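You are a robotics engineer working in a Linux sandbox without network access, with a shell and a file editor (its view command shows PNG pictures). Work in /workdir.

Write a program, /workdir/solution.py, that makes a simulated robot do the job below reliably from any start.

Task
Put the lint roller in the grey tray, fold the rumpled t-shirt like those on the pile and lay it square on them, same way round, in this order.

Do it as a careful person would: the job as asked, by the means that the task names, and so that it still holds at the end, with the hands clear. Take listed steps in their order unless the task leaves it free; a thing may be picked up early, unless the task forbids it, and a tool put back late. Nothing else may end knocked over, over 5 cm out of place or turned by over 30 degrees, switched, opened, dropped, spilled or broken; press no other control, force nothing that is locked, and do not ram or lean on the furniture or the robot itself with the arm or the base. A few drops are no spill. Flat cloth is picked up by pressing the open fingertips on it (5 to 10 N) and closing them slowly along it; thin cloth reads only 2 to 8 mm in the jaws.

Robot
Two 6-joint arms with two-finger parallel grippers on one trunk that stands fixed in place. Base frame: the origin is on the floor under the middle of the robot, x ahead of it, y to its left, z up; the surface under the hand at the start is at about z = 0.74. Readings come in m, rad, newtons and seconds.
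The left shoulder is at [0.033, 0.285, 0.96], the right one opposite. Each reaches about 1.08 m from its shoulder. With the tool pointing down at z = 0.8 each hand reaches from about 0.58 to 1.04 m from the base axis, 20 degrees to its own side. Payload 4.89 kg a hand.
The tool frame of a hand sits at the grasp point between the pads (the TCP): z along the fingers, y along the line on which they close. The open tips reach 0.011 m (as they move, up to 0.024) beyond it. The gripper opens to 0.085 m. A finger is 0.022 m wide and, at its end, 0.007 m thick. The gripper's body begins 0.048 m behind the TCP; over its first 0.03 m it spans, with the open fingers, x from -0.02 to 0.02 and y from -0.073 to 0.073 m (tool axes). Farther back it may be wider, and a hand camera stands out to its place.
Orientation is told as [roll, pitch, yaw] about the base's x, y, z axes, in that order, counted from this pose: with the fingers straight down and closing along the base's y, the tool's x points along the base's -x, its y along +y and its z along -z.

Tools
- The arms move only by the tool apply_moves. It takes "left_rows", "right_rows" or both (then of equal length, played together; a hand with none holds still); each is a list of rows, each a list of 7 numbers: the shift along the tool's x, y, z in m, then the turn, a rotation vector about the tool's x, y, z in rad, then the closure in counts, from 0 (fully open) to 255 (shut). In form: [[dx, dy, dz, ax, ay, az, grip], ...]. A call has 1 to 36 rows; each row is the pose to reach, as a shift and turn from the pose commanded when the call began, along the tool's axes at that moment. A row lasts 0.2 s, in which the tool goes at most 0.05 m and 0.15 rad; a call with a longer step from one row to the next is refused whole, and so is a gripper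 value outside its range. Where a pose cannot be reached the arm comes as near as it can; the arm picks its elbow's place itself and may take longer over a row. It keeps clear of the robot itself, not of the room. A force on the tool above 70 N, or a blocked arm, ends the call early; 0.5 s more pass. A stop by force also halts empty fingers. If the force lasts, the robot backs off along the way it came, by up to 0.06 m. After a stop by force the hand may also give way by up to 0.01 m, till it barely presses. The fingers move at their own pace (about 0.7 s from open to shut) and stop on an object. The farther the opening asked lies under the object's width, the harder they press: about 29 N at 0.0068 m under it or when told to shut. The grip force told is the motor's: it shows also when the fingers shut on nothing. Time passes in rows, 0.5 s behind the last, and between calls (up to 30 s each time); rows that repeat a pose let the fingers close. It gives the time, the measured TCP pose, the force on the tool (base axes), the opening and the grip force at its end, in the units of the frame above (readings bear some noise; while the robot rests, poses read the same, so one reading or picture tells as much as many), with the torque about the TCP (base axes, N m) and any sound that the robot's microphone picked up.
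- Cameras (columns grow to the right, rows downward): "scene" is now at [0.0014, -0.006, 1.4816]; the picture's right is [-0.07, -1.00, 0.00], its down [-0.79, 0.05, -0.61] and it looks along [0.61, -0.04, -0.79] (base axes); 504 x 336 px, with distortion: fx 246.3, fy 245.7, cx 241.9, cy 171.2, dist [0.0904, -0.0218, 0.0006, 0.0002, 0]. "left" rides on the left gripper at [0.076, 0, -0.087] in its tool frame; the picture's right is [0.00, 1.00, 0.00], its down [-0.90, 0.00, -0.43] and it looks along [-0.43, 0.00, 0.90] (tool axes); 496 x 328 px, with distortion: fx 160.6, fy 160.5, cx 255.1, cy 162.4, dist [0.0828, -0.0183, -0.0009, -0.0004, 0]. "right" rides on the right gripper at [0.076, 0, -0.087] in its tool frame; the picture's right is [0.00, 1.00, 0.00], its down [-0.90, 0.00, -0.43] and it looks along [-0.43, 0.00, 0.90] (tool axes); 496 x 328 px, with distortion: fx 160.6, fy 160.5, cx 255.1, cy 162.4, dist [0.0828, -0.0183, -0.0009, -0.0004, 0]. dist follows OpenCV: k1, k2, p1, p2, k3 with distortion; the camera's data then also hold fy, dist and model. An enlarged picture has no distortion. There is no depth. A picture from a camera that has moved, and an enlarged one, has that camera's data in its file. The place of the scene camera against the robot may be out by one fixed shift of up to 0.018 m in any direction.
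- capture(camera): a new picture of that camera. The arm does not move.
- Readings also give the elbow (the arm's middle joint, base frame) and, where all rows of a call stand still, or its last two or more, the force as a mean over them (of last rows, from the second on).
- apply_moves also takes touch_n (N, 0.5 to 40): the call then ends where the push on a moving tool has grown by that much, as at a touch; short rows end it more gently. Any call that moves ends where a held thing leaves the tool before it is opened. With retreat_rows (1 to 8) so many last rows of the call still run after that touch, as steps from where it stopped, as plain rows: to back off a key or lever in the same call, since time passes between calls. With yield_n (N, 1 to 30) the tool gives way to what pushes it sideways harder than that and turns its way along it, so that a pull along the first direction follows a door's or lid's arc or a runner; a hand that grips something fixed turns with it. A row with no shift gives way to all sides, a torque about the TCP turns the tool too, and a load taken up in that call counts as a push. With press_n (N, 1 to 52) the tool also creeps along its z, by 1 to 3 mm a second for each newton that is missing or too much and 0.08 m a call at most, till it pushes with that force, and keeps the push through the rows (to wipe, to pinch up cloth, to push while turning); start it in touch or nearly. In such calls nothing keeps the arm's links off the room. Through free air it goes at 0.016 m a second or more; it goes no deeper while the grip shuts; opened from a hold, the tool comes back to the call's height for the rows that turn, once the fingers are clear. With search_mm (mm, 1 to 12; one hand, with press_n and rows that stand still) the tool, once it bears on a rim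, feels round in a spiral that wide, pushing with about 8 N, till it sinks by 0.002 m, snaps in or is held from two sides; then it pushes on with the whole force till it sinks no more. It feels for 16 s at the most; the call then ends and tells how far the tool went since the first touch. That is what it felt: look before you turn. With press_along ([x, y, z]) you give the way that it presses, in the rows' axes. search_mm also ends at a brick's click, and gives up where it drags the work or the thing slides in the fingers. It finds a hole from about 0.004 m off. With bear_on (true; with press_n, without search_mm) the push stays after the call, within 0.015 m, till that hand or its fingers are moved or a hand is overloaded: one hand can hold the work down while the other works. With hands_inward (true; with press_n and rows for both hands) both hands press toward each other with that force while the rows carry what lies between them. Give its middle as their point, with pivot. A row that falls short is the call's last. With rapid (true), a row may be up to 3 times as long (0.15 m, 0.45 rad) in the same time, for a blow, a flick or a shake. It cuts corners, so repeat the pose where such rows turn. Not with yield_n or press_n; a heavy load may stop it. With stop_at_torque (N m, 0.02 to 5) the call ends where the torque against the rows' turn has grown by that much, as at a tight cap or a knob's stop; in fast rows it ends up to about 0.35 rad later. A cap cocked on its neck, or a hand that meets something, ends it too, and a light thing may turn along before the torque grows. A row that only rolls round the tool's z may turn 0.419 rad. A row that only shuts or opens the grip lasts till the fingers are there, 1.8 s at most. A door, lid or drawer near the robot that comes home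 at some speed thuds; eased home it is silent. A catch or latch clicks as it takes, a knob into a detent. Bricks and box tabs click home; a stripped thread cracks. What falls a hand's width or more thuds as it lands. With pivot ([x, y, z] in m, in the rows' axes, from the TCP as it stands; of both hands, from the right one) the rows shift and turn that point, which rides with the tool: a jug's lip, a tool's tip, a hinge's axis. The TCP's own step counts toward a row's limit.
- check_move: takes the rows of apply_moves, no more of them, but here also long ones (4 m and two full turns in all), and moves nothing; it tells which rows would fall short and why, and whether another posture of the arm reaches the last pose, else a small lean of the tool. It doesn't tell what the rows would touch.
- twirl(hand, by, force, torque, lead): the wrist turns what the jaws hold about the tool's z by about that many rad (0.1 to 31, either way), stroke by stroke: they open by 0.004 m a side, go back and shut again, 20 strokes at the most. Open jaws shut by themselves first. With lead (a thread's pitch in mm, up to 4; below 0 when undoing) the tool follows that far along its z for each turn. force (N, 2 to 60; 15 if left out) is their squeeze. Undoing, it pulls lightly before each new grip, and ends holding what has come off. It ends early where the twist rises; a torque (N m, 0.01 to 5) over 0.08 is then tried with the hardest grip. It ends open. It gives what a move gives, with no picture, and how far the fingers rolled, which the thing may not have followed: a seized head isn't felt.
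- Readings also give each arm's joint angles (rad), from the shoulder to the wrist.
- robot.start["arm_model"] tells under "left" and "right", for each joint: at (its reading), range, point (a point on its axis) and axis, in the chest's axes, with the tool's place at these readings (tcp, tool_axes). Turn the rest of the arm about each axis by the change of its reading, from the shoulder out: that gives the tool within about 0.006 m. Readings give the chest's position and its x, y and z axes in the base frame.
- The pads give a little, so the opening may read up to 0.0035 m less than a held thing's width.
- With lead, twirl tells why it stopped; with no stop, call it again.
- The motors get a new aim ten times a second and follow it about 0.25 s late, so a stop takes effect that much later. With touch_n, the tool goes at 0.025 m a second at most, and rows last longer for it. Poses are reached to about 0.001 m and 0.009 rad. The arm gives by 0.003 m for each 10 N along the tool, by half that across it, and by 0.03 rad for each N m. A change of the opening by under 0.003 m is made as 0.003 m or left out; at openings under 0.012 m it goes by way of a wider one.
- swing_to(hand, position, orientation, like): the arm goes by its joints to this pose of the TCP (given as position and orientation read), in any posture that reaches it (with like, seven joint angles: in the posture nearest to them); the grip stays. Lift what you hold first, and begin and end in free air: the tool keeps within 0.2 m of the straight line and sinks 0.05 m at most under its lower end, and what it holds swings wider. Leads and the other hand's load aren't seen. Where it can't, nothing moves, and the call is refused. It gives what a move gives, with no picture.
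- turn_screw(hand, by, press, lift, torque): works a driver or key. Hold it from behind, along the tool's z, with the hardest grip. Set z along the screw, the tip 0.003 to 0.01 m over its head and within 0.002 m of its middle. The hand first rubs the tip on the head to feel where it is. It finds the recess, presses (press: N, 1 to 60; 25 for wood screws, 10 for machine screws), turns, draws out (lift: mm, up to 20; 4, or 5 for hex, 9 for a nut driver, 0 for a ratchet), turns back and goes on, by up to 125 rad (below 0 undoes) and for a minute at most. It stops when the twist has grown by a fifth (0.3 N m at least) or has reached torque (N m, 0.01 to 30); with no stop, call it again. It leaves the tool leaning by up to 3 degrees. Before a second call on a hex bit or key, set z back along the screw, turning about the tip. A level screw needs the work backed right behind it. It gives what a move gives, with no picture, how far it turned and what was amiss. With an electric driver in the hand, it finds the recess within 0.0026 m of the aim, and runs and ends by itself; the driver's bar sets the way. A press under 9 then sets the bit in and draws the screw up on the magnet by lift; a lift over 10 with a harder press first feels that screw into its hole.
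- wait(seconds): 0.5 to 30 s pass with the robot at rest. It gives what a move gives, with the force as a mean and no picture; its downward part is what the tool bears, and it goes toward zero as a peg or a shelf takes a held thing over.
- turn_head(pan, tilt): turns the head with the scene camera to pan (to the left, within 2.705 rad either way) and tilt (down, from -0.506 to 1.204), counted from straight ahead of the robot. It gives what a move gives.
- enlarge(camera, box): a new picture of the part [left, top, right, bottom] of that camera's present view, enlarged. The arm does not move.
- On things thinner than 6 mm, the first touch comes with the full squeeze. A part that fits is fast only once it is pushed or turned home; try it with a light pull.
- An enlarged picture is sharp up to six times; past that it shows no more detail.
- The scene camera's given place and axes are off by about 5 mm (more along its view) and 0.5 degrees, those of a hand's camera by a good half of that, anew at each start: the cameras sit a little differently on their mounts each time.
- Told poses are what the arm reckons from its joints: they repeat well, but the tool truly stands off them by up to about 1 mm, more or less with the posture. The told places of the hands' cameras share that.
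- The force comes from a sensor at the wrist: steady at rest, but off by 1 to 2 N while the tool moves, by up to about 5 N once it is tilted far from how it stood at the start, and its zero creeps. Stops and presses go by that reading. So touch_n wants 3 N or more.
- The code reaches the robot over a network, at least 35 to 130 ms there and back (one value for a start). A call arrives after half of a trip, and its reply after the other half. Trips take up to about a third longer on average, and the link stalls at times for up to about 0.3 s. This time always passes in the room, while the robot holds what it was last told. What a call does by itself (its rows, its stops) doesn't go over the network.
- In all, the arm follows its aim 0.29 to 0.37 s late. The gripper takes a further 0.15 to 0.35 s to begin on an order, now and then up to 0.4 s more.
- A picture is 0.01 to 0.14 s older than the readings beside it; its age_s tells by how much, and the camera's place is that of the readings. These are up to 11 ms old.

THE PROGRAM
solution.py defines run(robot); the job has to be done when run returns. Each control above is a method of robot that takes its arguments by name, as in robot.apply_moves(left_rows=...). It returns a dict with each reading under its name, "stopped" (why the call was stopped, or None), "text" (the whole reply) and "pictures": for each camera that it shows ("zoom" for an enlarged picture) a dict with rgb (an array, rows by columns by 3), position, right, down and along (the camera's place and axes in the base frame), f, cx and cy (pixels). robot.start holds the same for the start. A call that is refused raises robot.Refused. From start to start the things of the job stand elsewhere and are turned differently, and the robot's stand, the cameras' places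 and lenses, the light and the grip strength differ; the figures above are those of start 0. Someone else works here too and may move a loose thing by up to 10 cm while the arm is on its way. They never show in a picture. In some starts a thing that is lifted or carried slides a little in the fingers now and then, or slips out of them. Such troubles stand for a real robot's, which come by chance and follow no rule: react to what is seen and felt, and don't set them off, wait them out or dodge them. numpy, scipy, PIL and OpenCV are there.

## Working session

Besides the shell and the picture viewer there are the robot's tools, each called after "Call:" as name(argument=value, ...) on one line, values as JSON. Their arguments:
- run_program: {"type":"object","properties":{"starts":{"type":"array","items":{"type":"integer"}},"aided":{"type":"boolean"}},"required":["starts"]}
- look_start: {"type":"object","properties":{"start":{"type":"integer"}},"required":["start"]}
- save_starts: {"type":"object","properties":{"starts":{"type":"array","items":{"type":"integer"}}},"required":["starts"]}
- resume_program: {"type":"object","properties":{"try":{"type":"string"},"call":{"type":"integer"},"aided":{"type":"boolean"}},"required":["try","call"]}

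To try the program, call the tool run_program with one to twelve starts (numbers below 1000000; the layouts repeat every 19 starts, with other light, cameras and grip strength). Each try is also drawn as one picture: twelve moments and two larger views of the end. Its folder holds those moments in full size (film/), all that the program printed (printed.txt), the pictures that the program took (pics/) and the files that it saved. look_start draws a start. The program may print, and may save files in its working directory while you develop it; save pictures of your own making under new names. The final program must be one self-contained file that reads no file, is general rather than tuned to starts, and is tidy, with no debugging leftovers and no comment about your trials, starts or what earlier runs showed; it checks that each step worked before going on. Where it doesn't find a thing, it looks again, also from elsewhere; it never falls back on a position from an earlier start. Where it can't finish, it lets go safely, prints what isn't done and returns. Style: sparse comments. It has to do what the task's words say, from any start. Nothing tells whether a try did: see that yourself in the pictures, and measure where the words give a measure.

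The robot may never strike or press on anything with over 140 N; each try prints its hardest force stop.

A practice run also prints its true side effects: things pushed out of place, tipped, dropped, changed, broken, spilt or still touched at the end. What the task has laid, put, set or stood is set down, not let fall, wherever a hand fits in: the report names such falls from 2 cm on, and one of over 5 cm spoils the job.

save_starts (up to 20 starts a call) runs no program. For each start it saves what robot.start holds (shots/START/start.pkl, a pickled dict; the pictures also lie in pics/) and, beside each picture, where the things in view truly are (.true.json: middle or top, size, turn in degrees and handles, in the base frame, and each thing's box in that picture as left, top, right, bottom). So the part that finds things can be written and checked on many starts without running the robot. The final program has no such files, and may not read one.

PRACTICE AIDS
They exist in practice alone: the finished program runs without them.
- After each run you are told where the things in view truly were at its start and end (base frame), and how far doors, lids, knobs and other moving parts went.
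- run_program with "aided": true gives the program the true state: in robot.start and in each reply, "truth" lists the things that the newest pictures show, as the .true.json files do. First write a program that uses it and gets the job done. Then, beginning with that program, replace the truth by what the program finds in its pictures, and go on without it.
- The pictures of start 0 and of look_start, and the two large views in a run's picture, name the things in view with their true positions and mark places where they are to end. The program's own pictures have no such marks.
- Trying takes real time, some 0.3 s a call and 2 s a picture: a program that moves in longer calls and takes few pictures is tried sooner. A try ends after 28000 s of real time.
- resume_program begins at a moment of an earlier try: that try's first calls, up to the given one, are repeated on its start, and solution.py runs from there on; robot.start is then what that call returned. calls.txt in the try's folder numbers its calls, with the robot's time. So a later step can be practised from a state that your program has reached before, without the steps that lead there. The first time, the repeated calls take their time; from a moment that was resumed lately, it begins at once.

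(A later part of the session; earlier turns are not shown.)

```bash
cd /workdir && cat src/g_fold.py; cat dev/p.py dev/e12.py dev/harness.py dev/build.py
```

```text
# ---------------------------------------------------------------- the job

STRETCH, TENSION = 0.012, 2.5
SHOULDER, SLEEVE = 0.2, 0.28


class Job(ClothHands):
    def shake_out(self, shirt, h=None):
        """The lowest point of the hanging shirt is an outer corner: take such in turn till a diagonal spans the hands."""
        h = h or self.take_up(shirt)
        self.spread, self.turns = False, 0
        turned = float(np.clip(np.mean(self.room()) - 0.12, 0, 0.27))
        for regrips in range(4):
            if regrips:
                self.put_down(h)
                h = OTHER[h]
            self.take_lowest(h)
            line = self.stretch(self.centred(0.38, 0.38), turned, 0.78, 0.2 if regrips else 0.23, 0.44, 2.1)
            if line.width > 0.72:
                break
        self.lay_out(line, 0.44, 1.7)
        self.place = line.place(-0.2, 0)

    def turn_round(self, shirt, collar):
        """The hand on the collar's side takes the hem, so that the shirt comes to lie the other way round."""
        h, corner = HANDS[int(np.sin(collar.yaw) < 0)], shirt.near_corner(collar)
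        self.go(Leg({OTHER[h]: self.rest(OTHER[h])}, FAST))
        self.pinch({h: self.at_tip(h, corner, shirt.inward(corner))}, THIN, play=1.6)
        self.shake_out(shirt, h)

    def turn_over(self, shirt, collar):
        """Take the near side by hem and top edge and lay it out as the far side.

        Cloth beyond the grip on the top edge flops over, so the front is turned up by the sleeve."""
        side = np.sign(np.sin(collar.yaw))
        hem, shoulder = HANDS[::-int(side)]
        corner, inward = shirt.near_corner(collar), -along(collar.yaw + side * 0.52)
        for out in (SHOULDER,) if shirt.printed else (SLEEVE, SLEEVE - 0.03, SHOULDER):
            expected = collar.place(top_edge(out), side * out)
            tip = shirt.edge(expected + 0.055 * inward, -inward)
            if norm(tip - expected) < 0.045 and tip[0] > self.table[0] + 0.012:
                break
        note('turn', out, tip - expected, corner - collar.place(-SHIRT_LENGTH, side * SHIRT_WIDTH / 2)) #D
        if norm(corner - collar.place(-SHIRT_LENGTH, side * SHIRT_WIDTH / 2)) > 0.22 or norm(tip - expected) > 0.05:
            raise OutOfReach('the near side of the shirt is hidden')
        self.pinch({shoulder: self.at_tip(shoulder, tip, inward, 0.018),
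                    hem: self.at_tip(hem, corner, shirt.inward(corner), 0.013)}, THIN, play=1.6)
        self.turns += 1
        span = np.array([SHIRT_LENGTH + top_edge(out), out - SHIRT_WIDTH / 2])
        depth = out + 0.34
        line = self.stretch(self.centred(0.37 - 0.025 * side, 0.37 + 0.025 * side), 0.1 * (np.mean(self.room()) > 0.25) - side * heading(span),
                            norm(span), 0.08, depth, TENSION, -0.05 if shirt.printed else 0.07)
        self.lay_out(line, depth, TENSION)
        self.place, self.spread = line.centre + (-0.27, 0.03 * side), out > SHOULDER

    def halving(self, line, way):
        """Legs that lay the hanging halves down, the collar first, and end at the line; way tells where the collar points."""
        length, taut = self.home.length, Box(line.centre, 0, line.width + STRETCH, line.yaw)
        return [self.abreast(taut, way * (length - 0.013), length + 0.05), self.abreast(taut, way * (length - 0.006), length + 0.005, 0.03),
                self.abreast(taut, way * 0.02, 0.06, 0.035), self.abreast(line, 0, 0.038, 0.02)]

    def halving_swing(self, take, lay, way):
        above = Box(lay.place(way * (self.home.length - 0.013), 0), 0, lay.width + STRETCH, lay.yaw)
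        return [self.abreast(take, 0, 0.3), *self.swing(take, above, self.home.length + 0.07)]

    def halving_plan(self, spots, side):
        """The lines on which the hands take and lay the shirt, and the way; it is turned round where that suits the pile."""
        length, apart, near = self.home.length + 0.012, norm(spots[1] - spots[0]), self.table[0]
        high = self.room()[1] - 0.028 - length
        takes = {}
        for first in (1, -1):
            take = Box(np.mean(spots, 0), 0, apart, heading(spots[1] - spots[0]) + first * np.pi / 2)
            try:
                self.stand(self.ends_of(take), self.z, 0.3)
                takes[first] = take, self.lean_for(self.abreast(take, 0, 0.024))
            except OutOfReach:
                continue
        plans = []
        for collar_side in (1, -1):
            goal, effort = self.pile_goal(collar_side, high)
            if goal is None:
                continue
            low = min(max(goal.corners()[:, 1].max() + 0.04, -0.1), high)
            shifts = [(0.0, 0.0)] + [(0.06, tilt) for tilt in (0.0, 0.25) if high - low > 0.08 + tilt / 2]
            for first, x, (shift, tilt) in itertools.product(takes, np.arange(max(near + 0.28, 0.6), near + 0.17, -0.025), shifts):
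                (take, lean), way = takes[first], first * side
                y = low + shift + length / 2 - collar_side * (length / 2 - 0.018)
                lay = Box((x + 0.2 * tilt * collar_side, y), 0, apart, way * collar_side * np.pi / 2 + tilt)
                lean = max(lean, self.lean_for(self.abreast(lay, 0, 0.038), self.abreast(lay, -way * 0.05, 0.038)))
                if lean < 0.9:
                    plans.append((effort + 0.3 * lean + 0.1 * (side != collar_side) + 2 * max(near + 0.28 - x, 0)
                                  + 0.3 * (shift + tilt), take, lay, way))
        for _, take, lay, way in sorted(plans, key=lambda plan: plan[0]):
            if self.lean_for(*self.halving(lay, way), *self.halving_swing(take, lay, way)) < 1.6:
                return take, lay, way
        raise OutOfReach('the middle of the shirt is out of reach')

    def halve(self, shirt, collar):
        """Lift the shirt across its middle and lay it down on its lower half."""
        side, length = np.sign(np.sin(collar.yaw)), self.home.length - 0.014
        reach = shirt.sides(collar, -length - np.array([0, 0.06, 0.12])).mean(1)
        if collar.place(-length, reach[int(side < 0)])[0] > self.table[0] + 0.015 and reach[0] - reach[1] > SHIRT_WIDTH - 0.05:
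            collar = Box(collar.centre, 0, 0, collar.yaw - reach.mean() / (length + 0.06))
        note('open', reach, collar.local(shirt.print_at), [collar.local(shirt.edge(collar.place(-0.3, left), -along(collar.yaw)))[0] for left in (-0.18, 0, 0.18)]) #D
        reach = shirt.sides(collar, [-length])[:, 0]
        spots = [collar.place(-length, np.sign(left) * min(abs(left) - 0.025, 0.2)) for left in reach[::int(side)]]
        take, lay, way = self.halving_plan(spots, side)
        note('halve', spots, np.degrees(take.yaw), lay.centre, np.degrees(lay.yaw), way) #D
        self.pinch(self.ends_of(take), THIN, span=0.055)
        self.spread = False
        first, *legs = self.halving(lay, way)
        self.go(*self.halving_swing(take, lay, way), first, Leg(left=Goal(), rows=2))
        self.check_hold(*HANDS)
        self.picture('scene') #D
        self.go(*legs)
        self.check_hold(*HANDS)
        self.let_go(-way * along(lay.yaw), np.clip(self.room()[1] - lay.centre[1] - 0.028, 0.018, 0.045))
        self.place = lay.place(way * 0.16, 0)

    def halved(self, shirt, collar):
        """The frame and length of a shirt that lies well folded in half, else None."""
        frame, length, uneven = shirt.back_edge(collar)
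        widths = abs(shirt.sides(frame, [0.03 - length])[:, 0])
        note('halved', frame.centre, np.degrees([collar.yaw, frame.yaw]), length, uneven, widths, frame.local(shirt.print_at)) #D
        if abs(length - self.home.length) > 0.04 or uneven > 0.01 or abs(frame.yaw - collar.yaw) > 0.15 or widths.min() < 0.16:
            return None
        return frame, length

    def pile_line(self, pile, side, apart=0.245, ahead=-0.032):
        """Where the hands end on the pile's left edge, for a shirt that lay with its collar to that side."""
        return Box(pile.place(ahead, 0.108), 0, apart, pile.yaw - side * np.pi / 2)

    def folding(self, line, side):
        """Legs that lay the hanging flap, the body over it, and that over the short flap."""
        height, turn = self.pile_z - self.z, dict.fromkeys(HANDS, side * np.pi / 2)
        taut, last = Box(line.centre, 0, line.width + STRETCH, line.yaw), 0.278 + 2 * (self.home.width - 0.275)
        path = [(taut, last - 0.235, 0.53, 0.048), (taut, last - 0.22, 0.505, 0.048), (taut, last, 0.285, 0.035),
                (taut, 0.02, 0.061, 0.035), (taut, 0, 0.048, 0.02), (line, 0, 0.038, 0.02)]
        return [self.abreast(box, side * ahead, height + up, pace, turn) for box, ahead, up, pace in path]

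    def pile_lean(self, pile, side):
        legs = self.folding(self.pile_line(pile, side), side)
        return max(self.lean_for(legs[0], legs[2]), 2 * self.lean_for(legs[-1]))

    def pile_goal(self, side, bound):
        """The best place for the pile, right of that bound, at which both hands can fold the shirt onto it; and the effort."""
        pile, near = self.waiting, self.table[0]
        spare = max(pile.centre[0] - pile.length / 2 - near - 0.015, 0)
        most = bound - 0.025 - pile.corners()[:, 1].max()
        best = None, np.inf
        for slide in [0.0, *np.arange(most, 0.06, -0.025)]:
            for pull in {0.0, min(DRIFT * slide, spare, max(pile.centre[0] - 0.6, 0))}:
                goal = Box(pile.centre + (-pull, slide), pile.length, pile.width, pile.yaw)
                lean = self.pile_lean(goal, side)
                effort = 0.15 * (slide > 0) + 0.08 * (slide == most) + 0.7 * slide + pull + 0.3 * lean
                if lean < 1.5 and effort < best[1]:
                    best = goal, effort
        return best

    def fetch_pile(self, side, bound):
        goal, _ = self.pile_goal(side, bound)
        if goal is None:
            raise OutOfReach('the pile is out of reach')
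        note('goal', goal.centre, self.pile_lean(goal, side)) #D
        enough = self.pile_lean(goal, side) + 0.25
        self.go(Leg(left=self.rest('left'), pace=FAST))
        self.measure_pile(self.pile_z, bound)
        for _ in range(6):
            if self.pile_lean(self.pile, side) < enough or abs(goal.local(self.pile.centre)[1]) < 0.008:
                break
            self.push_pile(goal, self.pile_z, bound)
        if self.pile_lean(self.pile, side) > 1.7:
            raise Trouble('the pile does not come within reach')

    def fold_onto_pile(self, shirt, frame, length):
        """Lift the halved shirt by one fold line and lay it on the pile so that both sides fold under."""
        side = np.sign(np.sin(frame.yaw))
        ends = min(SHIRT_LENGTH - 2 * length - 0.035, -0.07), 0.023 - length
        take = Box(frame.place(np.mean(ends), self.home.width / 2 + 0.003), 0, ends[0] - ends[1], frame.yaw - side * np.pi / 2)
        turn = dict.fromkeys(HANDS, side * np.pi / 2)
        self.fetch_pile(side, shirt.outline[:, 1].min())
        self.pinch(self.ends_of(take, turn), DOUBLE, span=0.055)
        line = self.pile_line(self.pile, side, take.width, np.mean(ends) + length / 2)
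        first, *legs = self.folding(line, side)
        above = Box(line.place(side * 0.055, 0), 0, line.width + STRETCH, line.yaw)
        self.go(self.abreast(take, -0.05 * (side < 0), 0.45, turn=turn), *self.swing(take, above, 0.57, turn), first, Leg(left=Goal(), rows=3))
        self.check_hold(*HANDS)
        self.picture('scene') #D
        self.go(*legs)
        self.check_hold(*HANDS)
        self.let_go(-side * along(line.yaw))
        self.go(Leg(left=self.rest('left'), pace=FAST))

    def lies_neatly(self):
        """Whether the shirt on the pile has its edges, collar and print where the pile has them."""
        under = self.pile
        seen = self.see_pile(self.pile_z + 0.004, [(-0.1, -0.14, 0.42), (-0.06, 0.14, 0.42), (0.04, 0, 0.42)])
        box = seen and seen.printed and seen.folded(under.yaw)
        note('true', true_shirt(), true_pile()) #D
        if not box:
            return False
        edges = abs(under.local(box.centre)) + ((box.length - under.length) / 2, (box.width - under.width) / 2)
        note('laid', under.local(box.centre), box.length, box.width, np.degrees(box.yaw - under.yaw), 'edges', edges, 'proud', seen.proud(box), seen.proud(under), 'collar', seen.collar_left, 'print', under.local(seen.print_at), 1e4 * seen.print_area) #D
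        size = abs(np.array([box.length - under.length, box.width - under.width]))
        return bool(max(*edges, *size) < 0.022 and seen.proud(box) < 0.012 and abs(wrap(box.yaw - under.yaw)) < 0.08
                    and abs(seen.collar_left) < 0.025 and norm(under.local(seen.print_at) - self.print_at) < 0.04)

    def pile_fetched(self):
        return norm(self.pile.centre - self.waiting.centre) > 0.05

    def clear_pile(self, shirt):
        """Take the shirt away from the pile, and push that back out of the way."""
        if shirt is None or shirt.outline[:, 1].min() < self.room()[0] + 0.08:
            self.lay_aside(self.take_up(shirt))
            self.open_up()
        self.measure_pile(self.pile_z)
        self.bring_pile(self.waiting, self.pile_z)

    def next_steps(self):
        """What can be done with the shirt as it lies, the best first."""
        shirt = self.look(self.place)
        collar = shirt and shirt.collar()
        cover = collar and shirt.cover(collar, self.table[0])
        note('state', collar and (collar.centre, np.degrees(collar.yaw), cover), shirt and (shirt.miss, shirt.printed), self.spread, self.turns) #D
        halved = collar and shirt.printed and self.halved(shirt, collar)
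        if halved:
            yield self.fold_onto_pile, (shirt, *halved)
        if shirt is None or self.pile_fetched():
            yield self.clear_pile, (shirt,)
        if collar and abs(np.sin(collar.yaw)) > 0.3:
            if self.spread and shirt.printed and cover > (0.9 if self.turns < 2 else 0.84):
                yield self.halve, (shirt, collar)
                yield self.turn_round, (shirt, collar)
            if cover > 0.35 and self.turns < 5:
                yield self.turn_over, (shirt, collar)
        yield self.shake_out, (shirt,)

    def advance(self):
        """Do one step. Returns True once the shirt is folded onto the pile."""
        for step, arguments in self.next_steps():
            try:
                step(*arguments)
            except OutOfReach as trouble:
                note('OUT', step.__name__, trouble) #D
                continue
            return step == self.fold_onto_pile
        return False

    def recover(self, mishaps):
        """Go on with the shirt as it hangs, where that can be done; let go of it if mishaps repeat."""
        if mishaps > 2:
            self.open_up()
        elif mishaps > 1 or self.pile_fetched():
            self.put_all_down()
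        else:
            h = self.keep_hold()
            if h is not None:
                self.shake_out(None, h)

    def fold_shirt(self):
        self.place, self.spread, self.turns = np.array([self.table[0] + 0.2, np.mean(self.room())]), False, 0
        mishaps, lays = 0, 0
        for _ in range(STEPS):
            if self.hands.now['clock'] > LIMIT: break #D
            try:
                if mishaps:
                    self.recover(mishaps)
                mishaps = 0
                if self.advance():
                    self.stacked, lays = True, lays + 1
                    if self.lies_neatly():
                        return
                    if lays == 3:
                        break
                    if self.hands.now['clock'] > LIMIT - 150: break #D
                    print('The shirt does not lie neatly; folding it again.')
                    self.stacked = False
                    self.clear_pile(None)
            except Trouble as trouble:
                print('Trying the shirt again:', trouble)
                note('TROUBLE', trouble) #D
                mishaps += 1
        raise Trouble('the shirt does not come to lie neatly on the pile')

    def prepare(self):
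        self.survey()
        self.feel_pile()
        seen = self.measure_pile(self.pile_z)
        self.home = self.waiting = self.pile
        self.print_at = self.pile.local(seen.print_at) if seen.printed else np.zeros(2)
        self.stacked, self.tray_home = False, None

    def make_room(self):
        """Slide the tray to the table's left end, and the pile to its right end if it stands before the robot."""
        self.tray_home = self.tray.centre.copy()
        self.slide_tray(np.array([self.tray_home[0], self.table[3] - 0.075]))
        slide = self.table[2] + 0.005 - self.pile.corners()[:, 1].min()
        if self.room()[0] > -0.15 and slide < -0.03:
            self.push_pile(Box(self.pile.centre + (0, slide), 0, 0, self.pile.yaw), self.pile_z)
            self.waiting = self.pile

    def pile_back(self):
        self.bring_pile(self.home, self.pile_z + 0.016 * self.stacked)
        if max(self.pile.length - self.home.length, self.pile.width - self.home.width) > 0.035:
            print('Not done: the pile does not lie square')

    def tray_back(self):
        self.go(Leg(right=self.rest('right'), pace=FAST))
        self.stow_roller()
        self.slide_tray(self.tray_home)

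    def stand_clear(self):
        self.go(Leg({h: self.rest(h) for h in HANDS}, FAST))


def attempt(missing, *steps):
    """Run the steps; where one fails, say what is not done."""
    try:
        for step in steps:
            step()
    except Exception as error:
        print(f'Not done: {missing} ({error})')
        note('NOT DONE', missing, _tb.format_exc()) #D
        return False
    return True


def run(robot):
    job = Job(robot)
    if not attempt('the lint roller is not in the tray and the shirt is not folded', job.prepare, job.stow_roller):
        attempt('the hands are not clear', job.open_up)
        return
    if not attempt('the shirt is not folded on the pile', job.make_room, job.fold_shirt):
        attempt('the shirt was not set down', job.put_all_down)
        attempt('the hands are not open', job.open_up)
    attempt('the pile is not back in its place', job.pile_back)
    attempt('the tray with the lint roller is not back in its place', job.tray_back)
    attempt('the hands are not clear', job.stand_clear)
import os, re
NUMBER = int(re.search(r'start(\d+)', os.getcwd()).group(1)) if 'start' in os.getcwd() else 0
START = NUMBER % 19
STEPS, LIMIT = 30, 680
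_neat = Job.lies_neatly
def _pat(self):
    ok = _neat(self)
    if ok:
        for left in (-0.11, 0.11):
            spot = self.pile.place(-0.152, left)
            self.go(Leg(right=Goal(at(spot, self.pile_z + 0.13), tool(), 0.025), pace=FAST), Leg(right=Goal(at(spot, self.pile_z + 0.07))))
            self.go(Leg(right=Goal(at(spot, self.pile_z + 0.03)), pace=0.005), touch_n=12)
            note('pat', self.hands.p['right'], self.hands.force('right'))
            self.go(Leg(right=Goal(), rows=3), Leg(right=Goal(at(spot, self.pile_z + 0.15))))
        _neat(self)
    return ok
Job.lies_neatly = _pat
import time as _time, pickle as _pickle, traceback as _tb
_T0 = _time.time()
_LOG = open('log.txt', 'a')
_STATE = {'n': 0, 'truth': None}
def _fmt(v):
    if isinstance(v, (float, np.floating)): return '%.4g' % v if abs(v) > 10 else '%.3f' % v
    if isinstance(v, (np.ndarray, tuple, list)): return '[' + ' '.join(_fmt(x) for x in v) + ']'
    if isinstance(v, dict): return '{' + ', '.join(f'{k}:{_fmt(x)}' for k, x in v.items()) + '}'
    return str(v)
def note(*a): _LOG.write('# ' + ' '.join(_fmt(x) for x in a) + '\n'); _LOG.flush()
def save(name, im, flip=True):
    im = np.dstack([np.uint8(im) * 255] * 3) if im.ndim == 2 else im
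    cv2.imwrite('d%03d_%s.png' % (_STATE['n'], name), np.ascontiguousarray(im[::-1, ::-1, ::-1] if flip else im[:, :, ::-1]))
def true_shirt(): return _STATE['truth']
def true_pile(): return _STATE.get('pile')
def keep(name, obj): _pickle.dump(obj, open('k%03d_%s.pkl' % (_STATE['n'], name), 'wb'))
class Proxy:
    def __init__(s, robot):
        s._r = robot; s.start = robot.start; s.Refused = robot.Refused; s._f = open('replies.pkl', 'ab'); s._old = []
        if robot.start['clock'] > 0:
            import glob, os, re
            number = re.search(r'start(\d+)', os.getcwd()).group(1)
            for d in sorted(glob.glob('/workdir/runs/%s_start%s' % (globals().get('RESUME', '*'), number))):
                if os.path.abspath(d) == os.getcwd(): continue
                old = []
                with open(d + '/replies.pkl', 'rb') as f:
                    while True:
                        try: old.append(_pickle.load(f))
                        except Exception: break
                hit = [int(l.split()[0]) for l in open(d + '/calls.txt') if l[:1].isdigit() and abs(float(l.split()[1]) - robot.start['clock']) < 0.051]
                if hit: s._old = old[:hit[-1] + 1]; break
            note('resumed', d, len(s._old) - 1, robot.start['clock'])
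            s.start = s._replayed()
        else: s._store('start', {}, robot.start)
    def _replayed(s):
        r = s._old.pop(0); _pickle.dump(r, s._f); s._f.flush(); _STATE['n'] = r[0]; o = dict(r[3])
        for t in o.get('truth') or []:
            if t['name'] == 'blue work t-shirt': _STATE['truth'] = t
        o['pictures'] = {c: dict(p, rgb=cv2.imdecode(p['rgb'], 1)) for c, p in o['pictures'].items()}
        return o
    def skip(s, hands):
        while s._old:
            o = s._replayed()
            if 'left_position' in o: hands.now = o
        for h in HANDS:
            hands.sync(h); hands.wanted[h] = hands.R[h]; hands.opening[h] = hands.gap(h) if hands.gap(h) > 0.015 else SHUT
    def _store(s, name, kw, o):
        if o.get('truth'): _STATE['pile'] = [(t['centre'], t['yaw']) for t in o['truth'] if t['name'].startswith('folded')]
        for t in o.get('truth') or []:
            if t['name'] == 'blue work t-shirt': _STATE['truth'] = t
        d = dict(o)
        d['pictures'] = {c: dict(p, rgb=cv2.imencode('.png', np.asarray(p['rgb'], np.uint8), [cv2.IMWRITE_PNG_COMPRESSION, 1])[1]) for c, p in (o.get('pictures') or {}).items()}
        _pickle.dump((_STATE['n'], name, kw, d), s._f); s._f.flush()
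    def __getattr__(s, name):
        f = getattr(s._r, name)
        def call(**kw):
            if s._old:
                if s._old[0][1] != name: raise RuntimeError('replay differs at %d: %s for %s' % (s._old[0][0], name, s._old[0][1]))
                return s._replayed()
            _STATE['n'] += 1
            try: o = f(**kw)
            except Exception as e:
                note('REFUSED', name, e); raise
            s._store(name, kw, o)
            if 'left_position' in o:
                rows = len(kw.get('left_rows') or kw.get('right_rows') or [])
                _LOG.write('%d %s%s r%.0f t%.1f %s %s\n' % (_STATE['n'], name[:5], rows, _time.time() - _T0, o['clock'], ' '.join('%s%s F%s o%.1f' % (h[0].upper(), _fmt(o[h + '_position']), _fmt([str(x) for x in o[h + '_force']]), 1000 * o[h + '_opening']) for h in HANDS if h + '_rows' in kw), (o['stopped'] or '')[:100]))
                for l in o['text'].split('\n'):
                    if (':' not in l[:26] and 'allow a turn' not in l and not l.startswith('stopped')) or 'sound' in l: _LOG.write('   !! ' + l[:200] + '\n')
                _LOG.flush()
            return o
        return call
_run = run
def run(robot):
    try: _run(Proxy(robot))
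    except Exception:
        note('CRASH', _tb.format_exc())
    note('end real', _time.time() - _T0, 'cpu', _time.process_time())
import sys,glob
src=''.join(open(f).read() for f in sorted(glob.glob('/workdir/src/*.py')))
if len(sys.argv)>1 and sys.argv[1]=='final':
    src=''.join(l for l in src.splitlines(True) if not l.rstrip().endswith('#D'))
else:
    for f in sys.argv[1:]: src+='\n'+open(f).read()
    src+='\n'+open('/workdir/dev/harness.py').read()
compile(src,'solution.py','exec')
open('/workdir/solution.py','w').write(src)
```

```bash
cd /workdir && cat dev/mkset.py dev/t27.py dev/t26.py dev/story.py dev/t13.py dev/ed.py; ls runs | grep ^022
```

```text
"""dataset of all looks: mkset.py out runs..."""
exec(open('/workdir/dev/lib.py').read())
import re,zlib
out=[]
for d in sys.argv[2:]:
    num=int(d.split('start')[1]); tx,ty=truth(num%19)['grey tray']['centre'][:2]
    n=0; S=[]; last='start'; tray=pile=None; pins=[]
    for l in open(d+'/log.txt'):
        m=re.match(r'(\d+) \w+ r',l)
        if m: n=int(m[1])
        w=[float(x) for x in re.findall(r'-?\d+\.?\d*',l)[:8]]
        if l.startswith('# pile ['): pile=Box(w[:2],w[2],w[3],np.radians(w[4]))
        if l.startswith('# tray [['): tray=Box(w[:2],w[2],w[3],np.radians(w[4]))
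        if l.startswith('# turn'): last='turn%s'%w[0]
        if l.startswith('# halve '): last='halve'
        if l.startswith('# hang'): last='shake'
        if l.startswith('# TROUBLE'): last+='!'
        if l.startswith('# OUT'): last+='?'
        if l.startswith('# state'):
            if last!='start' and not last.endswith('??') : S.append((n,pile,tray,last,l.strip()))
    P=pics_of(d,{n+k for n,*_ in S for k in (1,2)})
    for n,pile,tray,last,l in S:
        ps=[p for p in P if p[0] in (n+1,n+2)]
        if len(ps)<2: continue
        job=Job.__new__(Job); job.z=.74; job.table=(tx-.215,tx+.535,ty-1.05,ty+.25); job.grid=Grid((tx-.365,ty-1.08),(tx+.535,ty+.28),.003); job.pile=pile; job.tray=tray
        pics=[p[2] for p in ps]; top=Map(job.grid,pics,.746)
        parts=job.grid.blobs(agreed_cloth(job.grid,pics,top.z,job.free_part()),.004)
        if not parts: continue
        sure=ndimage.binary_fill_holes(parts[0]); g=job.grid; sharp=g.blobs(top.cloth(job.free_part())&g.morph(sure,cv2.MORPH_DILATE,.025),.004)[0]
        out.append(dict(sure=sure,name='%d/%d'%(num,n+2),last=last,line=l,low=job.grid.low,shape=job.grid.shape,rgb=top.rgb,tint=np.float16(top.tint),seen=top.seen,mask=ndimage.binary_fill_holes(sharp),truth=ps[1][4],near=tx-.215))
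    print(d,len(out),flush=True)
pickle.dump(out,open(sys.argv[1],'wb'))
exec(open('/workdir/dev/t26.py').read().split("if __name__=='__main__':")[0])
import re; ims=[]
for e in D:
    if not re.match(sys.argv[1],e['last']) : continue
    S=mk(e); F=S.collar(); m=S.miss
    t='%.1f'%(1e3*m)
    if F and e['truth']:
        d=F.local(e['truth']['neck'][:2]); t+=' n%.0f,%.0f c%.2f'%(1e3*(d[0]+.017),1e3*d[1],S.cover(F,e['near']))
    ims.append(pic(e,S,F,t))
k=int(sys.argv[2]) if len(sys.argv)>2 else 0; print(len(ims))
mont(ims[k*42:k*42+42],'v/m.png',6,300,255)
exec(open('/workdir/dev/lib.py').read())
D=pickle.load(open('dev/set2.pkl','rb'))
exec(open('/workdir/dev/t21.py').read().split("D=pickle.load(open('dev/tops.pkl','rb'))")[1].split("if __name__")[0])
def crop(e,im,r=150):
    c=np.argwhere(e['mask'][::-1,::-1]); y,x=(c.min(0)+c.max(0))//2
    return cv2.copyMakeBorder(im,300,300,300,300,0)[300+y-int(r*.85):300+y+int(r*.85),300+x-r:300+x+r].copy()
def pic(e,S,F,text,k=1,r=150,pts=()):
    g=S.grid; im=show(e['rgb']); px=lambda q: (np.array(g.shape[::-1])-1-g.pixels(q))
    c=np.argwhere(e['mask'][::-1,::-1]); y,x=(c.min(0)+c.max(0))//2; im=cv2.resize(crop(e,im,r),None,fx=k,fy=k,interpolation=cv2.INTER_CUBIC)
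    P=lambda q: tuple(np.int32((px(q)-(x-r,y-int(r*.85))+.5)*k))
    if k>1:
        for q in S.outline: cv2.circle(im,P(q),0,(255,255,255),-1)
    if F:
        for u in np.linspace(-.36,.36,49): cv2.circle(im,P(F.place(top_edge(u),u)),1,(0,0,255),-1)
        cv2.polylines(im,[np.array([P(F.place(v,u)) for v,u in ((-.28,.245),(-.66,.245),(-.66,-.245),(-.28,-.245))])],False,(0,0,255))
    for q in pts: cv2.circle(im,P(q),3,(0,255,255),-1)
    if e['truth']:
        for q in [e['truth']['neck']]+e['truth']['own_corners']: cv2.circle(im,P(np.array(q[:2])),4,(0,255,0),1)
    cv2.putText(im,e['name']+' '+e['last'],(2,14),0,.5,(0,255,255),1); cv2.putText(im,text,(2,32),0,.5,(255,255,255),1); return im
if __name__=='__main__':
    ims=[]
    for e in D:
        if e['name'] in sys.argv[1:]:
            S=mk(e); F,m=S.fit(top_part(-0.14,0.14),np.arange(-np.pi,np.pi,0.08)); ims.append(pic(e,S,F,'%.1f'%(1e3*m),2))
    mont(ims,'v/m.png',3,600,510)
import sys,re,glob
for s in sys.argv[2:]:
    d=glob.glob(f'/workdir/runs/{sys.argv[1]}_start{s}')[0]; t=r=0; out=[]; last=None; n=0
    for l in open(d+'/log.txt'):
        m=re.match(r'(\d+) \w+ r(\d+) t([\d.]+)',l)
        if m: n,r,t=int(m[1]),int(m[2]),float(m[3]); continue
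        w=l.split()
        if len(w)<2 or w[0]!='#': continue
        if w[1]=='taut': last=w; continue
        if last: out.append('taut%s/%s'%(last[2],last[3][:3])); last=None
        if w[1]=='state': out.append('\n  [%d t%.0f r%d] %s'%(n,t,r,' '.join(w[2:])))
        if w[1]=='pinch': out.append('p'+''.join('%s%.1f/%.0f'%(h[0].upper(),float(g),float(f)) for h,g,f in re.findall(r'(left|right):\[\[[^\]]*\] \S+ \S+ (\S+) (\S+)',l)))
        if w[1] in('TROUBLE','OUT'): out.append('!!'+' '.join(w[2:])[:50])
        if w[1] in('turn','halve','laid','goal'): out.append(w[1].upper())
    print('==',s,' '.join(out),'\n  end t%.0f r%d'%(t,r))
"""dry run of each step with synthetic shirts"""
exec(open('/workdir/dev/fake.py').read())
import traceback
exec(open('/workdir/dev/p.py').read())
_note=note
def note(*a):
    if a[0] in ('halve','goal','push'): _note(*a)
    if a[0]=='turn': f.out=a[1]
_am=Fake.apply_moves
def am(s,**kw):
    p0={h:(s.p[h],s.R[h]) for h in HANDS}; n=len(kw.get('left_rows') or kw.get('right_rows')); worst=9; last=None
    for i in range(n):
        poses={h:(p0[h][0]+p0[h][1]@kw[h+'_rows'][i][:3],p0[h][1]@rotation(kw[h+'_rows'][i][3:6])) if h+'_rows' in kw else p0[h] for h in HANDS}
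        c=s.H.clearance(poses)
        if c<worst: worst,wp=c,poses
        q=[s.H.arm[h].solve(*poses[h]) for h in HANDS]
        if None not in q:
            q=np.array([x[0] for x in q])
            if last is not None and abs(q-last).max()>1.5: print('   JUMP',s.step,np.round(q-last,1))
            last=q
    if worst<-0.004: print('   CLEAR',s.step,round(worst,3),np.round(wp['left'][0],2),np.round(wp['right'][0],2))
    kw.pop('press_n',None)
    return _am(s,**kw)
Fake.apply_moves=am
def poly(frame,kind):
    te=[(top_edge(u),u) for u in np.linspace(-.36,.36,73)]
    L=.66 if kind=='open' else .363
    pts=te+[(-.274,.283),(-.25,.245),(-L,.245),(-L,-.245),(-.25,-.245),(-.274,-.283)]
    return np.array([frame.place(a,b) for a,b in pts])
def shirt(job,pg,printed=True):
    g=job.grid; m=g.fill(pg)&job.on_table(g,0.002); top=types.SimpleNamespace(grid=g,seen=m|True,tint=np.float32(m)*.3,rgb=np.zeros(g.shape+(3,),np.uint8))
    s=Shirt(top,m); s.printed=printed; s.print_at=pg[:41].mean(0); s.collar_left=0; return s
YAW={3:-.09,4:.1,7:.17,5:0,17:-.02,0:-.035}
PILES={7:(.679,-.485),0:(.617,-.577),1:(.852,-.692),2:(.672,-.168),3:(.652,-.481),5:(.735,-.635),6:(.456,-.548),9:(.645,-.085),14:(.699,-.605),15:(.775,-.376)}
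OUT=float(os.environ.get('OUT',.28))
for i,side in itertools.product([int(a) for a in sys.argv[1:]] or PILES,(-1,1)):
    T=truth(i); tx,ty=T['grey tray']['centre'][:2]; print('=====',i,side); c0=time.process_time()
    f=Fake(start(i),None); job=Job(f); job.table=(tx-.215,tx+.535,ty-1.05,ty+.25); job.grid=Grid((tx-.365,ty-1.08),(tx+.535,ty+.28),.003)
    job.tray=Box((tx,ty+.175),.3,.127,0); job.pile=job.home=job.waiting=Box(PILES[i] if i in PILES else T['folded blue t-shirt']['centre'][:2],.353,.273,YAW.get(i,0.03)); job.pile_z=.779
    job.picture=lambda c: None; job.slide_tray=lambda g: None; job.turns=0; job.stacked=True
    def mp(z,b=0): 
        job.go(Leg(right=job.over('right', job.pile.place(0.01, 0), 0.42), pace=FAST)); return shirt(job,job.pile.corners())
    job.measure_pile=mp
    _taut=job.tauten
    def tauten(line,*a): f.taut=line.width+0.07; r=_taut(line,*a); f.taut=9; return r
    job.tauten=tauten; f.taut=9
    _lay=job.stretch
    def stretch(*a): f.line=_lay(*a); return f.line
    job.stretch=stretch
    def lookpose():
        x,y=job.place; goals={h:job.over(h,(min(x,0.8),y+0.21*SIDE[h]),0.42) for h in HANDS}
        job.go(Leg({h:Goal(goal.p,tool(INWARD[h]),OPEN) for h,goal in goals.items()},FAST))
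    def see(pics):
        h=max(HANDS,key=lambda h:f.p[h][2]-10*(f.o[h]>0.02)); return shirt(job,Box(f.p[h][:2]-[0,SIDE[h]*.22],.1,.36,0).corners())
    job.see_shirt=see
    _plan=job.halving_plan
    def plan(*a): f.plan=_plan(*a); return f.plan
    job.halving_plan=plan
    def laid(out):
        L=f.line; hem=L.place(0.02,-side*(L.width/2+.015)); yaw=L.yaw+side*np.pi/2+side*np.arctan2(out-.245,.66+top_edge(out)); fr=Box(hem,0,0,yaw); return Box(fr.place(.66,side*.245),0,0,yaw)
    try:
        t=f.clock; times=[]
        def step(n):
            global t
            if hasattr(f,'step'): times.append((f.step,round(f.clock-t)))
            t=f.clock; f.step=n
        step('room'); job.make_room()
        step('shake'); job.place=c=np.array(T['blue work t-shirt']['centre'][:2]); lookpose()
        job.shake_out(shirt(job,Box(c,.3,.22,0.3).corners())); lookpose()
        step('turn'); L=f.line; yaw=L.yaw+side*2.4; hem=L.place(0.03,-side*0.39); fr=Box(hem,0,0,yaw); fr=Box(fr.place(.66,-side*.245),0,0,yaw)
        two=bool(os.environ.get('TWO'))
        s=shirt(job,poly(fr,'open'),two); s.outline=s.outline[L.local(s.outline)[:,0]<0.04]
        print('   first: line',np.round(L.centre,2),'sleeve',np.round(fr.place(-.16,side*.36),2),'near',round(job.table[0],2))
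        job.turn_over(s,fr); lookpose()
        if two:
            step('turn2'); fr=laid(.2); job.turn_over(shirt(job,poly(fr,'open'),False),fr); lookpose()
        step('halve'); fr=laid(f.out); s=shirt(job,poly(fr,'open')); col=s.collar()
        print('   open: out',f.out,'collar',np.round(fr.centre,2),'room',np.round(job.room(),2),'cover',s.cover(col,job.table[0]))
        try: job.halve(s,col); lookpose()
        except OutOfReach:
            print('   turn round'); job.turn_round(s,col); continue
        step('pile'); take,lay,way=f.plan; fr=Box(lay.place(way*.345,0),0,0,wrap(lay.yaw+(way<0)*np.pi)); s=shirt(job,poly(fr,'half')); job.fold_onto_pile(s,*job.halved(s,s.collar()))
        step('redo')
        if os.environ.get('REDO'): job.clear_pile(None)
        step('home'); job.pile_back(); job.stand_clear(); step('end'); print('   pile',np.round(job.pile.centre-job.home.centre,3))
    except Exception: traceback.print_exc(limit=-3,file=sys.stdout)
    print('clock',round(f.clock),f.calls,times,'cpu',round(time.process_time()-c0,1))
def sub(f,a,b):
    f='/workdir/src/'+f; s=open(f).read(); assert s.count(a)==1,(f,a,s.count(a)); open(f,'w').write(s.replace(a,b))
def between(f,a,b,new):
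    f='/workdir/src/'+f; s=open(f).read(); i=s.index(a); j=s.index(b,i) if b else len(s); open(f,'w').write(s[:i]+new+s[j:])
A,B,C,D,E,F,G='a_geom.py b_motion.py c_view.py d_find.py e_job.py f_cloth.py g_fold.py'.split()
022_start571
022_start572
022_start574
022_start576
022_start578
022_start579
022_start580
022_start581
022_start582
022_start583
022_start586
022_start588
```

```bash
cd /workdir && python3 dev/story.py 022 571 572 576 579 2>&1 | cut -c1-200 | head -150
```

```text
== 571 
  [32 t51 r91] None [0.013 False] False 0 pR6.4/7 pL5.1/5 taut0.713/2.3 pR4.8/6 taut0.737/1.9 
  [87 t152 r1746] None [0.007 False] False 0 pL4.8/2 pR5.1/5 taut0.736/2.0 
  [125 t220 r2680] [[0.720 -0.310] -142.4 0.647] [0.002 True] False 0 TURN pR4.8/6L3.2/2 taut0.612/1.9 !!stopped in row 1 (left hand): the held thing left  pL3.5/25 taut0.771/1.9 
  [173 t310 r4073] [[0.893 -0.426] -127 0.444] [0.004 False] False 0 TURN !!turn_over the shirt cannot be reached there !!shake_out the shirt cannot be reached there 
  [177 t316 r4081] [[0.894 -0.426] -127.2 0.441] [0.003 False] False 0 TURN !!turn_over the shirt cannot be reached there !!shake_out the shirt cannot be reached there 
  [181 t322 r4091] [[0.894 -0.426] -127.2 0.438] [0.004 False] False 0 TURN !!turn_over the shirt cannot be reached there !!shake_out the shirt cannot be reached there 
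  [185 t328 r4099] [[0.895 -0.427] -126.9 0.438] [0.004 False] False 0 TURN !!turn_over the shirt cannot be reached there !!shake_out the shirt cannot be reached there 
  [189 t333 r4108] [[0.894 -0.426] -127.1 0.441] [0.003 False] False 0 TURN !!turn_over the shirt cannot be reached there !!shake_out the shirt cannot be reached there 
  [193 t339 r4116] [[0.895 -0.426] -127 0.438] [0.004 False] False 0 TURN !!turn_over the shirt cannot be reached there !!shake_out the shirt cannot be reached there 
  [197 t344 r4124] [[0.894 -0.426] -127.1 0.444] [0.003 False] False 0 TURN !!turn_over the shirt cannot be reached there !!shake_out the shirt cannot be reached there 
  [201 t349 r4132] [[0.894 -0.426] -127 0.441] [0.004 False] False 0 TURN !!turn_over the shirt cannot be reached there !!shake_out the shirt cannot be reached there 
  [205 t355 r4141] [[0.894 -0.426] -127 0.444] [0.004 False] False 0 TURN !!turn_over the shirt cannot be reached there !!shake_out the shirt cannot be reached there 
  [209 t360 r4148] [[0.893 -0.426] -127.2 0.441] [0.004 False] False 0 TURN !!turn_over the shirt cannot be reached there !!shake_out the shirt cannot be reached there 
  [213 t365 r4158] [[0.894 -0.426] -127 0.444] [0.003 False] False 0 TURN !!turn_over the shirt cannot be reached there !!shake_out the shirt cannot be reached there 
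  [217 t370 r4166] [[0.893 -0.426] -127.1 0.444] [0.003 False] False 0 TURN !!turn_over the shirt cannot be reached there !!shake_out the shirt cannot be reached there 
  [221 t375 r4176] [[0.897 -0.428] -126.7 0.438] [0.004 False] False 0 TURN !!turn_over the shirt cannot be reached there !!shake_out the shirt cannot be reached there 
  [225 t381 r4185] [[0.894 -0.426] -127.1 0.444] [0.004 False] False 0 TURN !!turn_over the shirt cannot be reached there !!shake_out the shirt cannot be reached there 
  [229 t386 r4193] [[0.894 -0.426] -127.1 0.438] [0.004 False] False 0 TURN !!turn_over the shirt cannot be reached there !!shake_out the shirt cannot be reached there 
  [233 t390 r4201] [[0.894 -0.426] -127 0.444] [0.004 False] False 0 TURN !!turn_over the shirt cannot be reached there !!shake_out the shirt cannot be reached there 
  [237 t396 r4210] [[0.894 -0.426] -127.1 0.438] [0.003 False] False 0 TURN !!turn_over the shirt cannot be reached there !!shake_out the shirt cannot be reached there 
  [241 t402 r4219] [[0.893 -0.426] -127.1 0.444] [0.003 False] False 0 TURN !!turn_over the shirt cannot be reached there !!shake_out the shirt cannot be reached there 
  [245 t406 r4227] [[0.894 -0.427] -127 0.444] [0.004 False] False 0 TURN !!turn_over the shirt cannot be reached there !!shake_out the shirt cannot be reached there 
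  [249 t412 r4235] [[0.894 -0.426] -127 0.444] [0.004 False] False 0 TURN !!turn_over the shirt cannot be reached there !!shake_out the shirt cannot be reached there 
  [253 t418 r4244] [[0.894 -0.426] -127 0.444] [0.004 False] False 0 TURN !!turn_over the shirt cannot be reached there !!shake_out the shirt cannot be reached there 
  [257 t423 r4252] [[0.893 -0.426] -127.1 0.444] [0.004 False] False 0 TURN !!turn_over the shirt cannot be reached there !!shake_out the shirt cannot be reached there 
  [261 t429 r4260] [[0.894 -0.426] -127.1 0.444] [0.004 False] False 0 TURN !!turn_over the shirt cannot be reached there !!shake_out the shirt cannot be reached there 
  [265 t434 r4268] [[0.893 -0.426] -127.1 0.444] [0.004 False] False 0 TURN !!turn_over the shirt cannot be reached there !!shake_out the shirt cannot be reached there 
  [269 t439 r4276] [[0.894 -0.426] -127.2 0.441] [0.004 False] False 0 TURN !!turn_over the shirt cannot be reached there !!shake_out the shirt cannot be reached there 
  [273 t445 r4285] [[0.893 -0.426] -127.1 0.444] [0.004 False] False 0 TURN !!turn_over the shirt cannot be reached there !!shake_out the shirt cannot be reached there 
  [277 t451 r4293] [[0.893 -0.427] -127.2 0.444] [0.003 False] False 0 TURN !!turn_over the shirt cannot be reached there !!shake_out the shirt cannot be reached there 
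  end t478 r4342
== 572 
  [38 t60 r118] None [0.014 False] False 0 pL5.9/8 pR3.6/35 taut0.713/2.1 !!stopped in row 10 (right hand): the held thing lef 
  [74 t127 r1279] None [0.006 True] False 0 pL8.1/21 !!the lower end of the shirt could not be taken !!the lower end of the shirt could not be taken 
  [108 t195 r2457] None [0.009 False] False 0 pL3.6/0 !!the left hand does not hold the shirt 
  [123 t219 r2663] None [0.008 False] False 0 pR9.5/20 !!the lower end of the shirt could not be taken !!the lower end of the shirt could not be taken 
  [156 t290 r3944] [[0.685 0.301] 114.3 0.097] [0.005 False] False 0 pL6.4/10 pR5.3/8 taut0.683/1.9 pL6.4/13 taut0.625/2.2 pR4.5/6 taut0.700/1.8 pL5.6/9 taut0.763/2.0 
  [245 t465 r6252] [[0.618 0.448] 160.6 0.459] [0.005 False] False 0 TURN pL4.5/5R4.8/9 taut0.495/2.4 
  [261 t499 r6652] None [0.006 False] True 1 pR4.8/6 pL6.7/14 taut0.639/1.8 pR3.1/36 taut0.713/2.0 pL5.6/8 taut0.696/1.9 pR3.9/5 taut0.702/2.0 
  [349 t673 r8563] None [0.006 False] False 0 pL5.6/7 pR4.8/5 taut0.752/2.6 
  end t775 r9079
== 576 
  [31 t46 r83] None [0.013 False] False 0 pR6.5/3 pL7.3/8 taut0.699/1.8 pR5.5/6 taut0.721/2.1 
  [89 t150 r1910] [[0.811 0.182] 178.4 0.000] [0.005 False] False 0 pR4.7/13 pL4.7/5 taut0.802/2.1 
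  [128 t220 r2806] [[0.510 0.206] 144 0.562] [0.002 True] False 0 TURN pL5.3/4R4.7/3 taut0.618/2.5 
  [149 t260 r3318] [[0.401 0.278] 124.1 0.791] [0.005 False] False 1 TURN !!turn_over the near side of the shirt is hidden pR6.0/14 pL5.3/6 taut0.781/2.2 
  [185 t324 r4253] [[0.531 -0.238] -139.1 0.544] [0.001 False] False 0 TURN pR5.3/4L6.0/7 taut0.567/2.8 
  [207 t365 r4691] [[0.583 -0.341] -95.02 0.863] [0.003 True] True 1 TURN pR4.7/4L4.0/2 taut0.614/2.4 
  [226 t401 r5137] [[0.638 -0.340] -92.78 0.884] [0.004 False] False 2 TURN pR4.5/2L4.7/3 taut0.582/2.3 
  [246 t438 r5525] None [0.006 True] True 3 pR5.3/2 pL5.3/14 taut0.709/2.0 pR3.5/9 taut0.752/2.1 
  [307 t539 r6672] [[0.594 0.136] -22.86 0.000] [0.005 False] False 0 pL4.0/10 pR6.5/9 taut0.775/2.3 
  [347 t603 r7379] [[0.556 -0.254] -133.8 0.578] [0.002 False] False 0 TURN pR5.5/6L4.0/2 taut0.575/2.2 
  [369 t645 r7855] [[0.605 -0.364] -92.44 0.872] [0.002 True] True 1 TURN pR4.7/3L5.3/5 taut0.591/2.5 
  end t708 r8333
== 579 
  [37 t57 r103] None [0.013 False] False 0 pL5.9/23 pR4.6/6 taut0.667/2.1 pL5.3/6 taut0.806/2.3 
  [94 t154 r1777] [[0.622 0.128] -123.3 0.622] [0.005 False] False 0 TURN pR4.6/7L4.9/9 taut0.588/2.7 
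  [122 t191 r2260] [[0.872 0.310] -165.5 0.000] [0.005 True] True 1 pL5.6/8 pR4.9/8 taut0.722/2.1 
  [155 t252 r3037] [[0.579 0.679] 141.4 0.494] [0.003 True] False 0 TURN !!turn_over the shirt cannot be reached there pR4.9/6 pL3.5/30 taut0.724/1.8 
  [188 t309 r3909] [[0.461 0.227] -153.1 0.637] [0.005 False] False 0 TURN !!turn_over the shirt cannot be reached there pL6.3/8 pR4.9/7 taut0.754/1.8 
  [223 t367 r4572] [[0.590 0.171] -127.1 0.613] [0.001 True] False 0 TURN pR4.6/7L5.6/8 taut0.586/2.8 
  [248 t397 r4945] [[0.735 0.100] -86.93 0.741] [0.002 False] False 1 TURN pR4.6/6L4.6/6 taut0.571/2.2 
  [268 t431 r5323] None [0.006 True] True 2 pL5.6/6 pR4.9/8 taut0.710/1.8 pL6.3/19 taut0.724/1.9 
  [318 t520 r6401] [[0.748 0.729] 106.9 0.531] [0.005 False] False 0 TURN pL3.8/9R3.5/9 taut0.584/2.6 
  [337 t552 r6764] None [0.006 True] True 1 pL4.6/7 pR4.6/5 taut0.693/1.9 pL4.6/7 taut0.782/1.8 
  [393 t645 r7811] [[0.505 0.599] 151.3 0.637] [0.004 True] False 0 TURN pL4.9/7R3.5/4 taut0.591/2.2 
  [411 t681 r8179] [[0.470 0.692] 117.4 0.897] [0.005 False] False 1 TURN !!turn_over the near side of the shirt is hidden pL5.6/5 pR6.3/24 taut0.692/1.8 pL5.3/7 taut0.735/2.2 
  end t803 r9052
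```

```bash
cd /workdir && cat dev/t21.py | head -30; cat dev/lib.py | head -60; for v in 014 019 020 021; do echo == $v; grep -n "def see_shirt" -A7 old/src_$v/f_cloth.py | grep -v '#D'; grep -n "self.home.length - 0.0\|self.home.length + 0.0" old/src_$v/g_fold.py | head -3; done
```

```text
exec(open('/workdir/dev/lib.py').read())
D=pickle.load(open('dev/tops.pkl','rb'))
def mk(e):
    g=Grid(e['low'],e['low']+0.003*(np.array(e['shape'])-1.2),0.003); assert g.shape==e['shape']
    return Shirt(types.SimpleNamespace(grid=g,rgb=e['rgb'],tint=np.float32(e['tint']),seen=e['seen']),e['mask'])
def draw(e,S,F,text):
    g=S.grid; im=show(e['rgb']); px=lambda q: tuple(np.int32(np.array(g.shape[::-1])-1-g.pixels(q)))
    if F:
        for u in np.linspace(-.36,.36,49): cv2.circle(im,px(F.place(top_edge(u),u)),1,(0,0,255),-1)
        cv2.polylines(im,[np.array([px(F.place(v,u)) for v,u in ((-.28,.245),(-.66,.245),(-.66,-.245),(-.28,-.245))])],False,(0,0,255))
    if e['truth']: cv2.circle(im,px(np.array(e['truth']['neck'][:2])),4,(0,255,0),1)
    cv2.putText(im,e['name'],(2,14),0,.55,(0,255,255),1); cv2.putText(im,text,(2,32),0,.55,(255,255,255),1); return im
if __name__=='__main__':
    ims=[]
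    for e in D:
        S=mk(e); F=S.fit_collar.__func__; F=S.collar(); m=S.miss
        if F is None and S.grid.area(S.mask)>0.1:
            _f=S.fit_collar; S.fit_collar=lambda s,r,most:_f(s,r,1); F=S.collar()
            ims.append(draw(e,S,F,'%.1f c%.2f a%.2f'%(1e3*m,S.cover(F,e['near']),S.grid.area(S.mask))))
        else: print(e['name'],'%.1f'%(1e3*m),F and '%.2f'%S.cover(F,e['near']),'%.2f'%S.grid.area(S.mask),end=' | ')
    mont(ims,'v/m.png',5,349,308)
import pickle,time,types,glob,sys,json,os
sys.path.insert(0,'/workdir/dev')
from mont import mont
for f in sorted(glob.glob('/workdir/src/*.py')): exec(compile(open(f).read(),f,'exec'))
def start(i): return pickle.load(open(f'/workdir/shots/{i}/start.pkl','rb'))
def truth(i):
    d={}
    for c in ('scene','left','right'):
        for t in json.load(open(f'/workdir/shots/{i}/pics/000_{c}.true.json'))['things']:
            if 'centre' in t and not (t['name'].startswith('folded') and t['centre'][2]<0.76): d[t['name']]=t
    return d
def show(im):
    return np.ascontiguousarray(im[::-1,::-1,::-1] if im.ndim==3 else np.dstack([np.uint8(im[::-1,::-1])*(255 if im.dtype==bool else 1)]*3))
def note(*a):
    if a[0] not in ("truth",): print('#',*[np.round(x,3) if isinstance(x,(float,np.ndarray,np.floating)) else x for x in a])
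def save(*a,**k): pass
def keep(*a,**k): pass
def replies(d):
    out=[]
    with open(d+'/replies.pkl','rb') as f:
        while True:
            try: out.append(pickle.load(f))
            except Exception: break
    return out
def pics_of(d, want=None):
    """labelled pictures of a run: list of (n, camera, picture, reading, truth)"""
    R=replies(d); st=R[0][3]; H=Hands(types.SimpleNamespace(start=st)); cast={}; out=[]
    for n,name,kw,o in R:
        if 'left_position' in o: H.now=o
        for c,p in o['pictures'].items():
            cam=kw.get('camera',c)
            if want is not None and n not in want and n>0: continue
            p=dict(p,rgb=cv2.imdecode(p['rgb'],1),doubt=float(cam=='scene')); p['hidden']=robot_mask(p,H)
            if cam not in cast: cast[cam]=colour_cast([p])
            p['cast']=cast[cam]
            t=[t for t in o.get('truth') or [] if t['name']=='blue work t-shirt']
            out.append((n,cam,p,H.now,t[0] if t else None))
    return out
def true_pile(): return None
def true_shirt(): return None
== 014
124:    def see_shirt(self, pictures):
125-        """The shirt is where every picture that shows a place shows cloth there."""
126-        grid = self.grid
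127-        free = self.on_table(grid, 0.002) & ~grid.fill(self.pile.corners(0.016)) & ~grid.fill(self.tray.corners())
128-        tops = [Map(grid, [picture], self.z + 0.006) for picture in pictures]
129-        cloth = [top.cloth(free) for top in tops]
130-        mask = np.any(cloth, 0) & ~np.any([top.seen & ~c for top, c in zip(tops, cloth)], 0)
131-        top = Map(grid, pictures, self.z + 0.006)
78:        run = np.arange(0, min(self.home.length - 0.06, strip.length - self.home.length - 0.02), 0.02)
== 019
155:    def see_shirt(self, pictures):
156-        """The shirt is where every picture that shows a place shows cloth there."""
157-        grid = self.grid
158-        free = self.on_table(grid, 0.002) & ~grid.fill(self.pile.corners(0.016)) & ~grid.fill(self.tray.corners())
159-        tops = [Map(grid, [picture], self.z + 0.006) for picture in pictures]
160-        cloth = [top.cloth(free) for top in tops]
161-        mask = np.any(cloth, 0) & ~np.any([top.seen & ~c for top, c in zip(tops, cloth)], 0)
162-        top = Map(grid, pictures, self.z + 0.006)
92:        above = Box(lay.place(way * (self.home.length - 0.013), 0), 0, lay.width + STRETCH, lay.yaw)
93:        self.go(self.abreast(take, 0, 0.3), *self.swing(take, above, self.home.length + 0.09), first, Leg(left=Goal(), rows=2))
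== 020
159:    def see_shirt(self, pictures):
160-        top = Map(self.grid, pictures, self.z + 0.006)
163-        parts = self.grid.blobs(agreed_cloth(self.grid, pictures, top.z, self.free_part()), 0.004)
164-        return Shirt(top, ndimage.binary_fill_holes(parts[0])) if parts else None
165-
166-    def look(self, place):
60:        above = Box(lay.place(way * (self.home.length - 0.013), 0), 0, lay.width + STRETCH, lay.yaw)
61:        return [self.abreast(take, 0, 0.3), *self.swing(take, above, self.home.length + 0.07)]
65:        length, apart, near = self.home.length + 0.012, norm(spots[1] - spots[0]), self.table[0]
== 021
163:    def see_shirt(self, pictures):
164-        top = Map(self.grid, pictures, self.z + 0.006)
167-        parts = self.grid.blobs(agreed_cloth(self.grid, pictures, top.z, self.free_part()), 0.004)
168-        return Shirt(top, ndimage.binary_fill_holes(parts[0])) if parts else None
169-
170-    def look(self, place):
60:        above = Box(lay.place(way * (self.home.length - 0.013), 0), 0, lay.width + STRETCH, lay.yaw)
61:        return [self.abreast(take, 0, 0.3), *self.swing(take, above, self.home.length + 0.07)]
65:        length, apart, near = self.home.length + 0.012, norm(spots[1] - spots[0]), self.table[0]
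```

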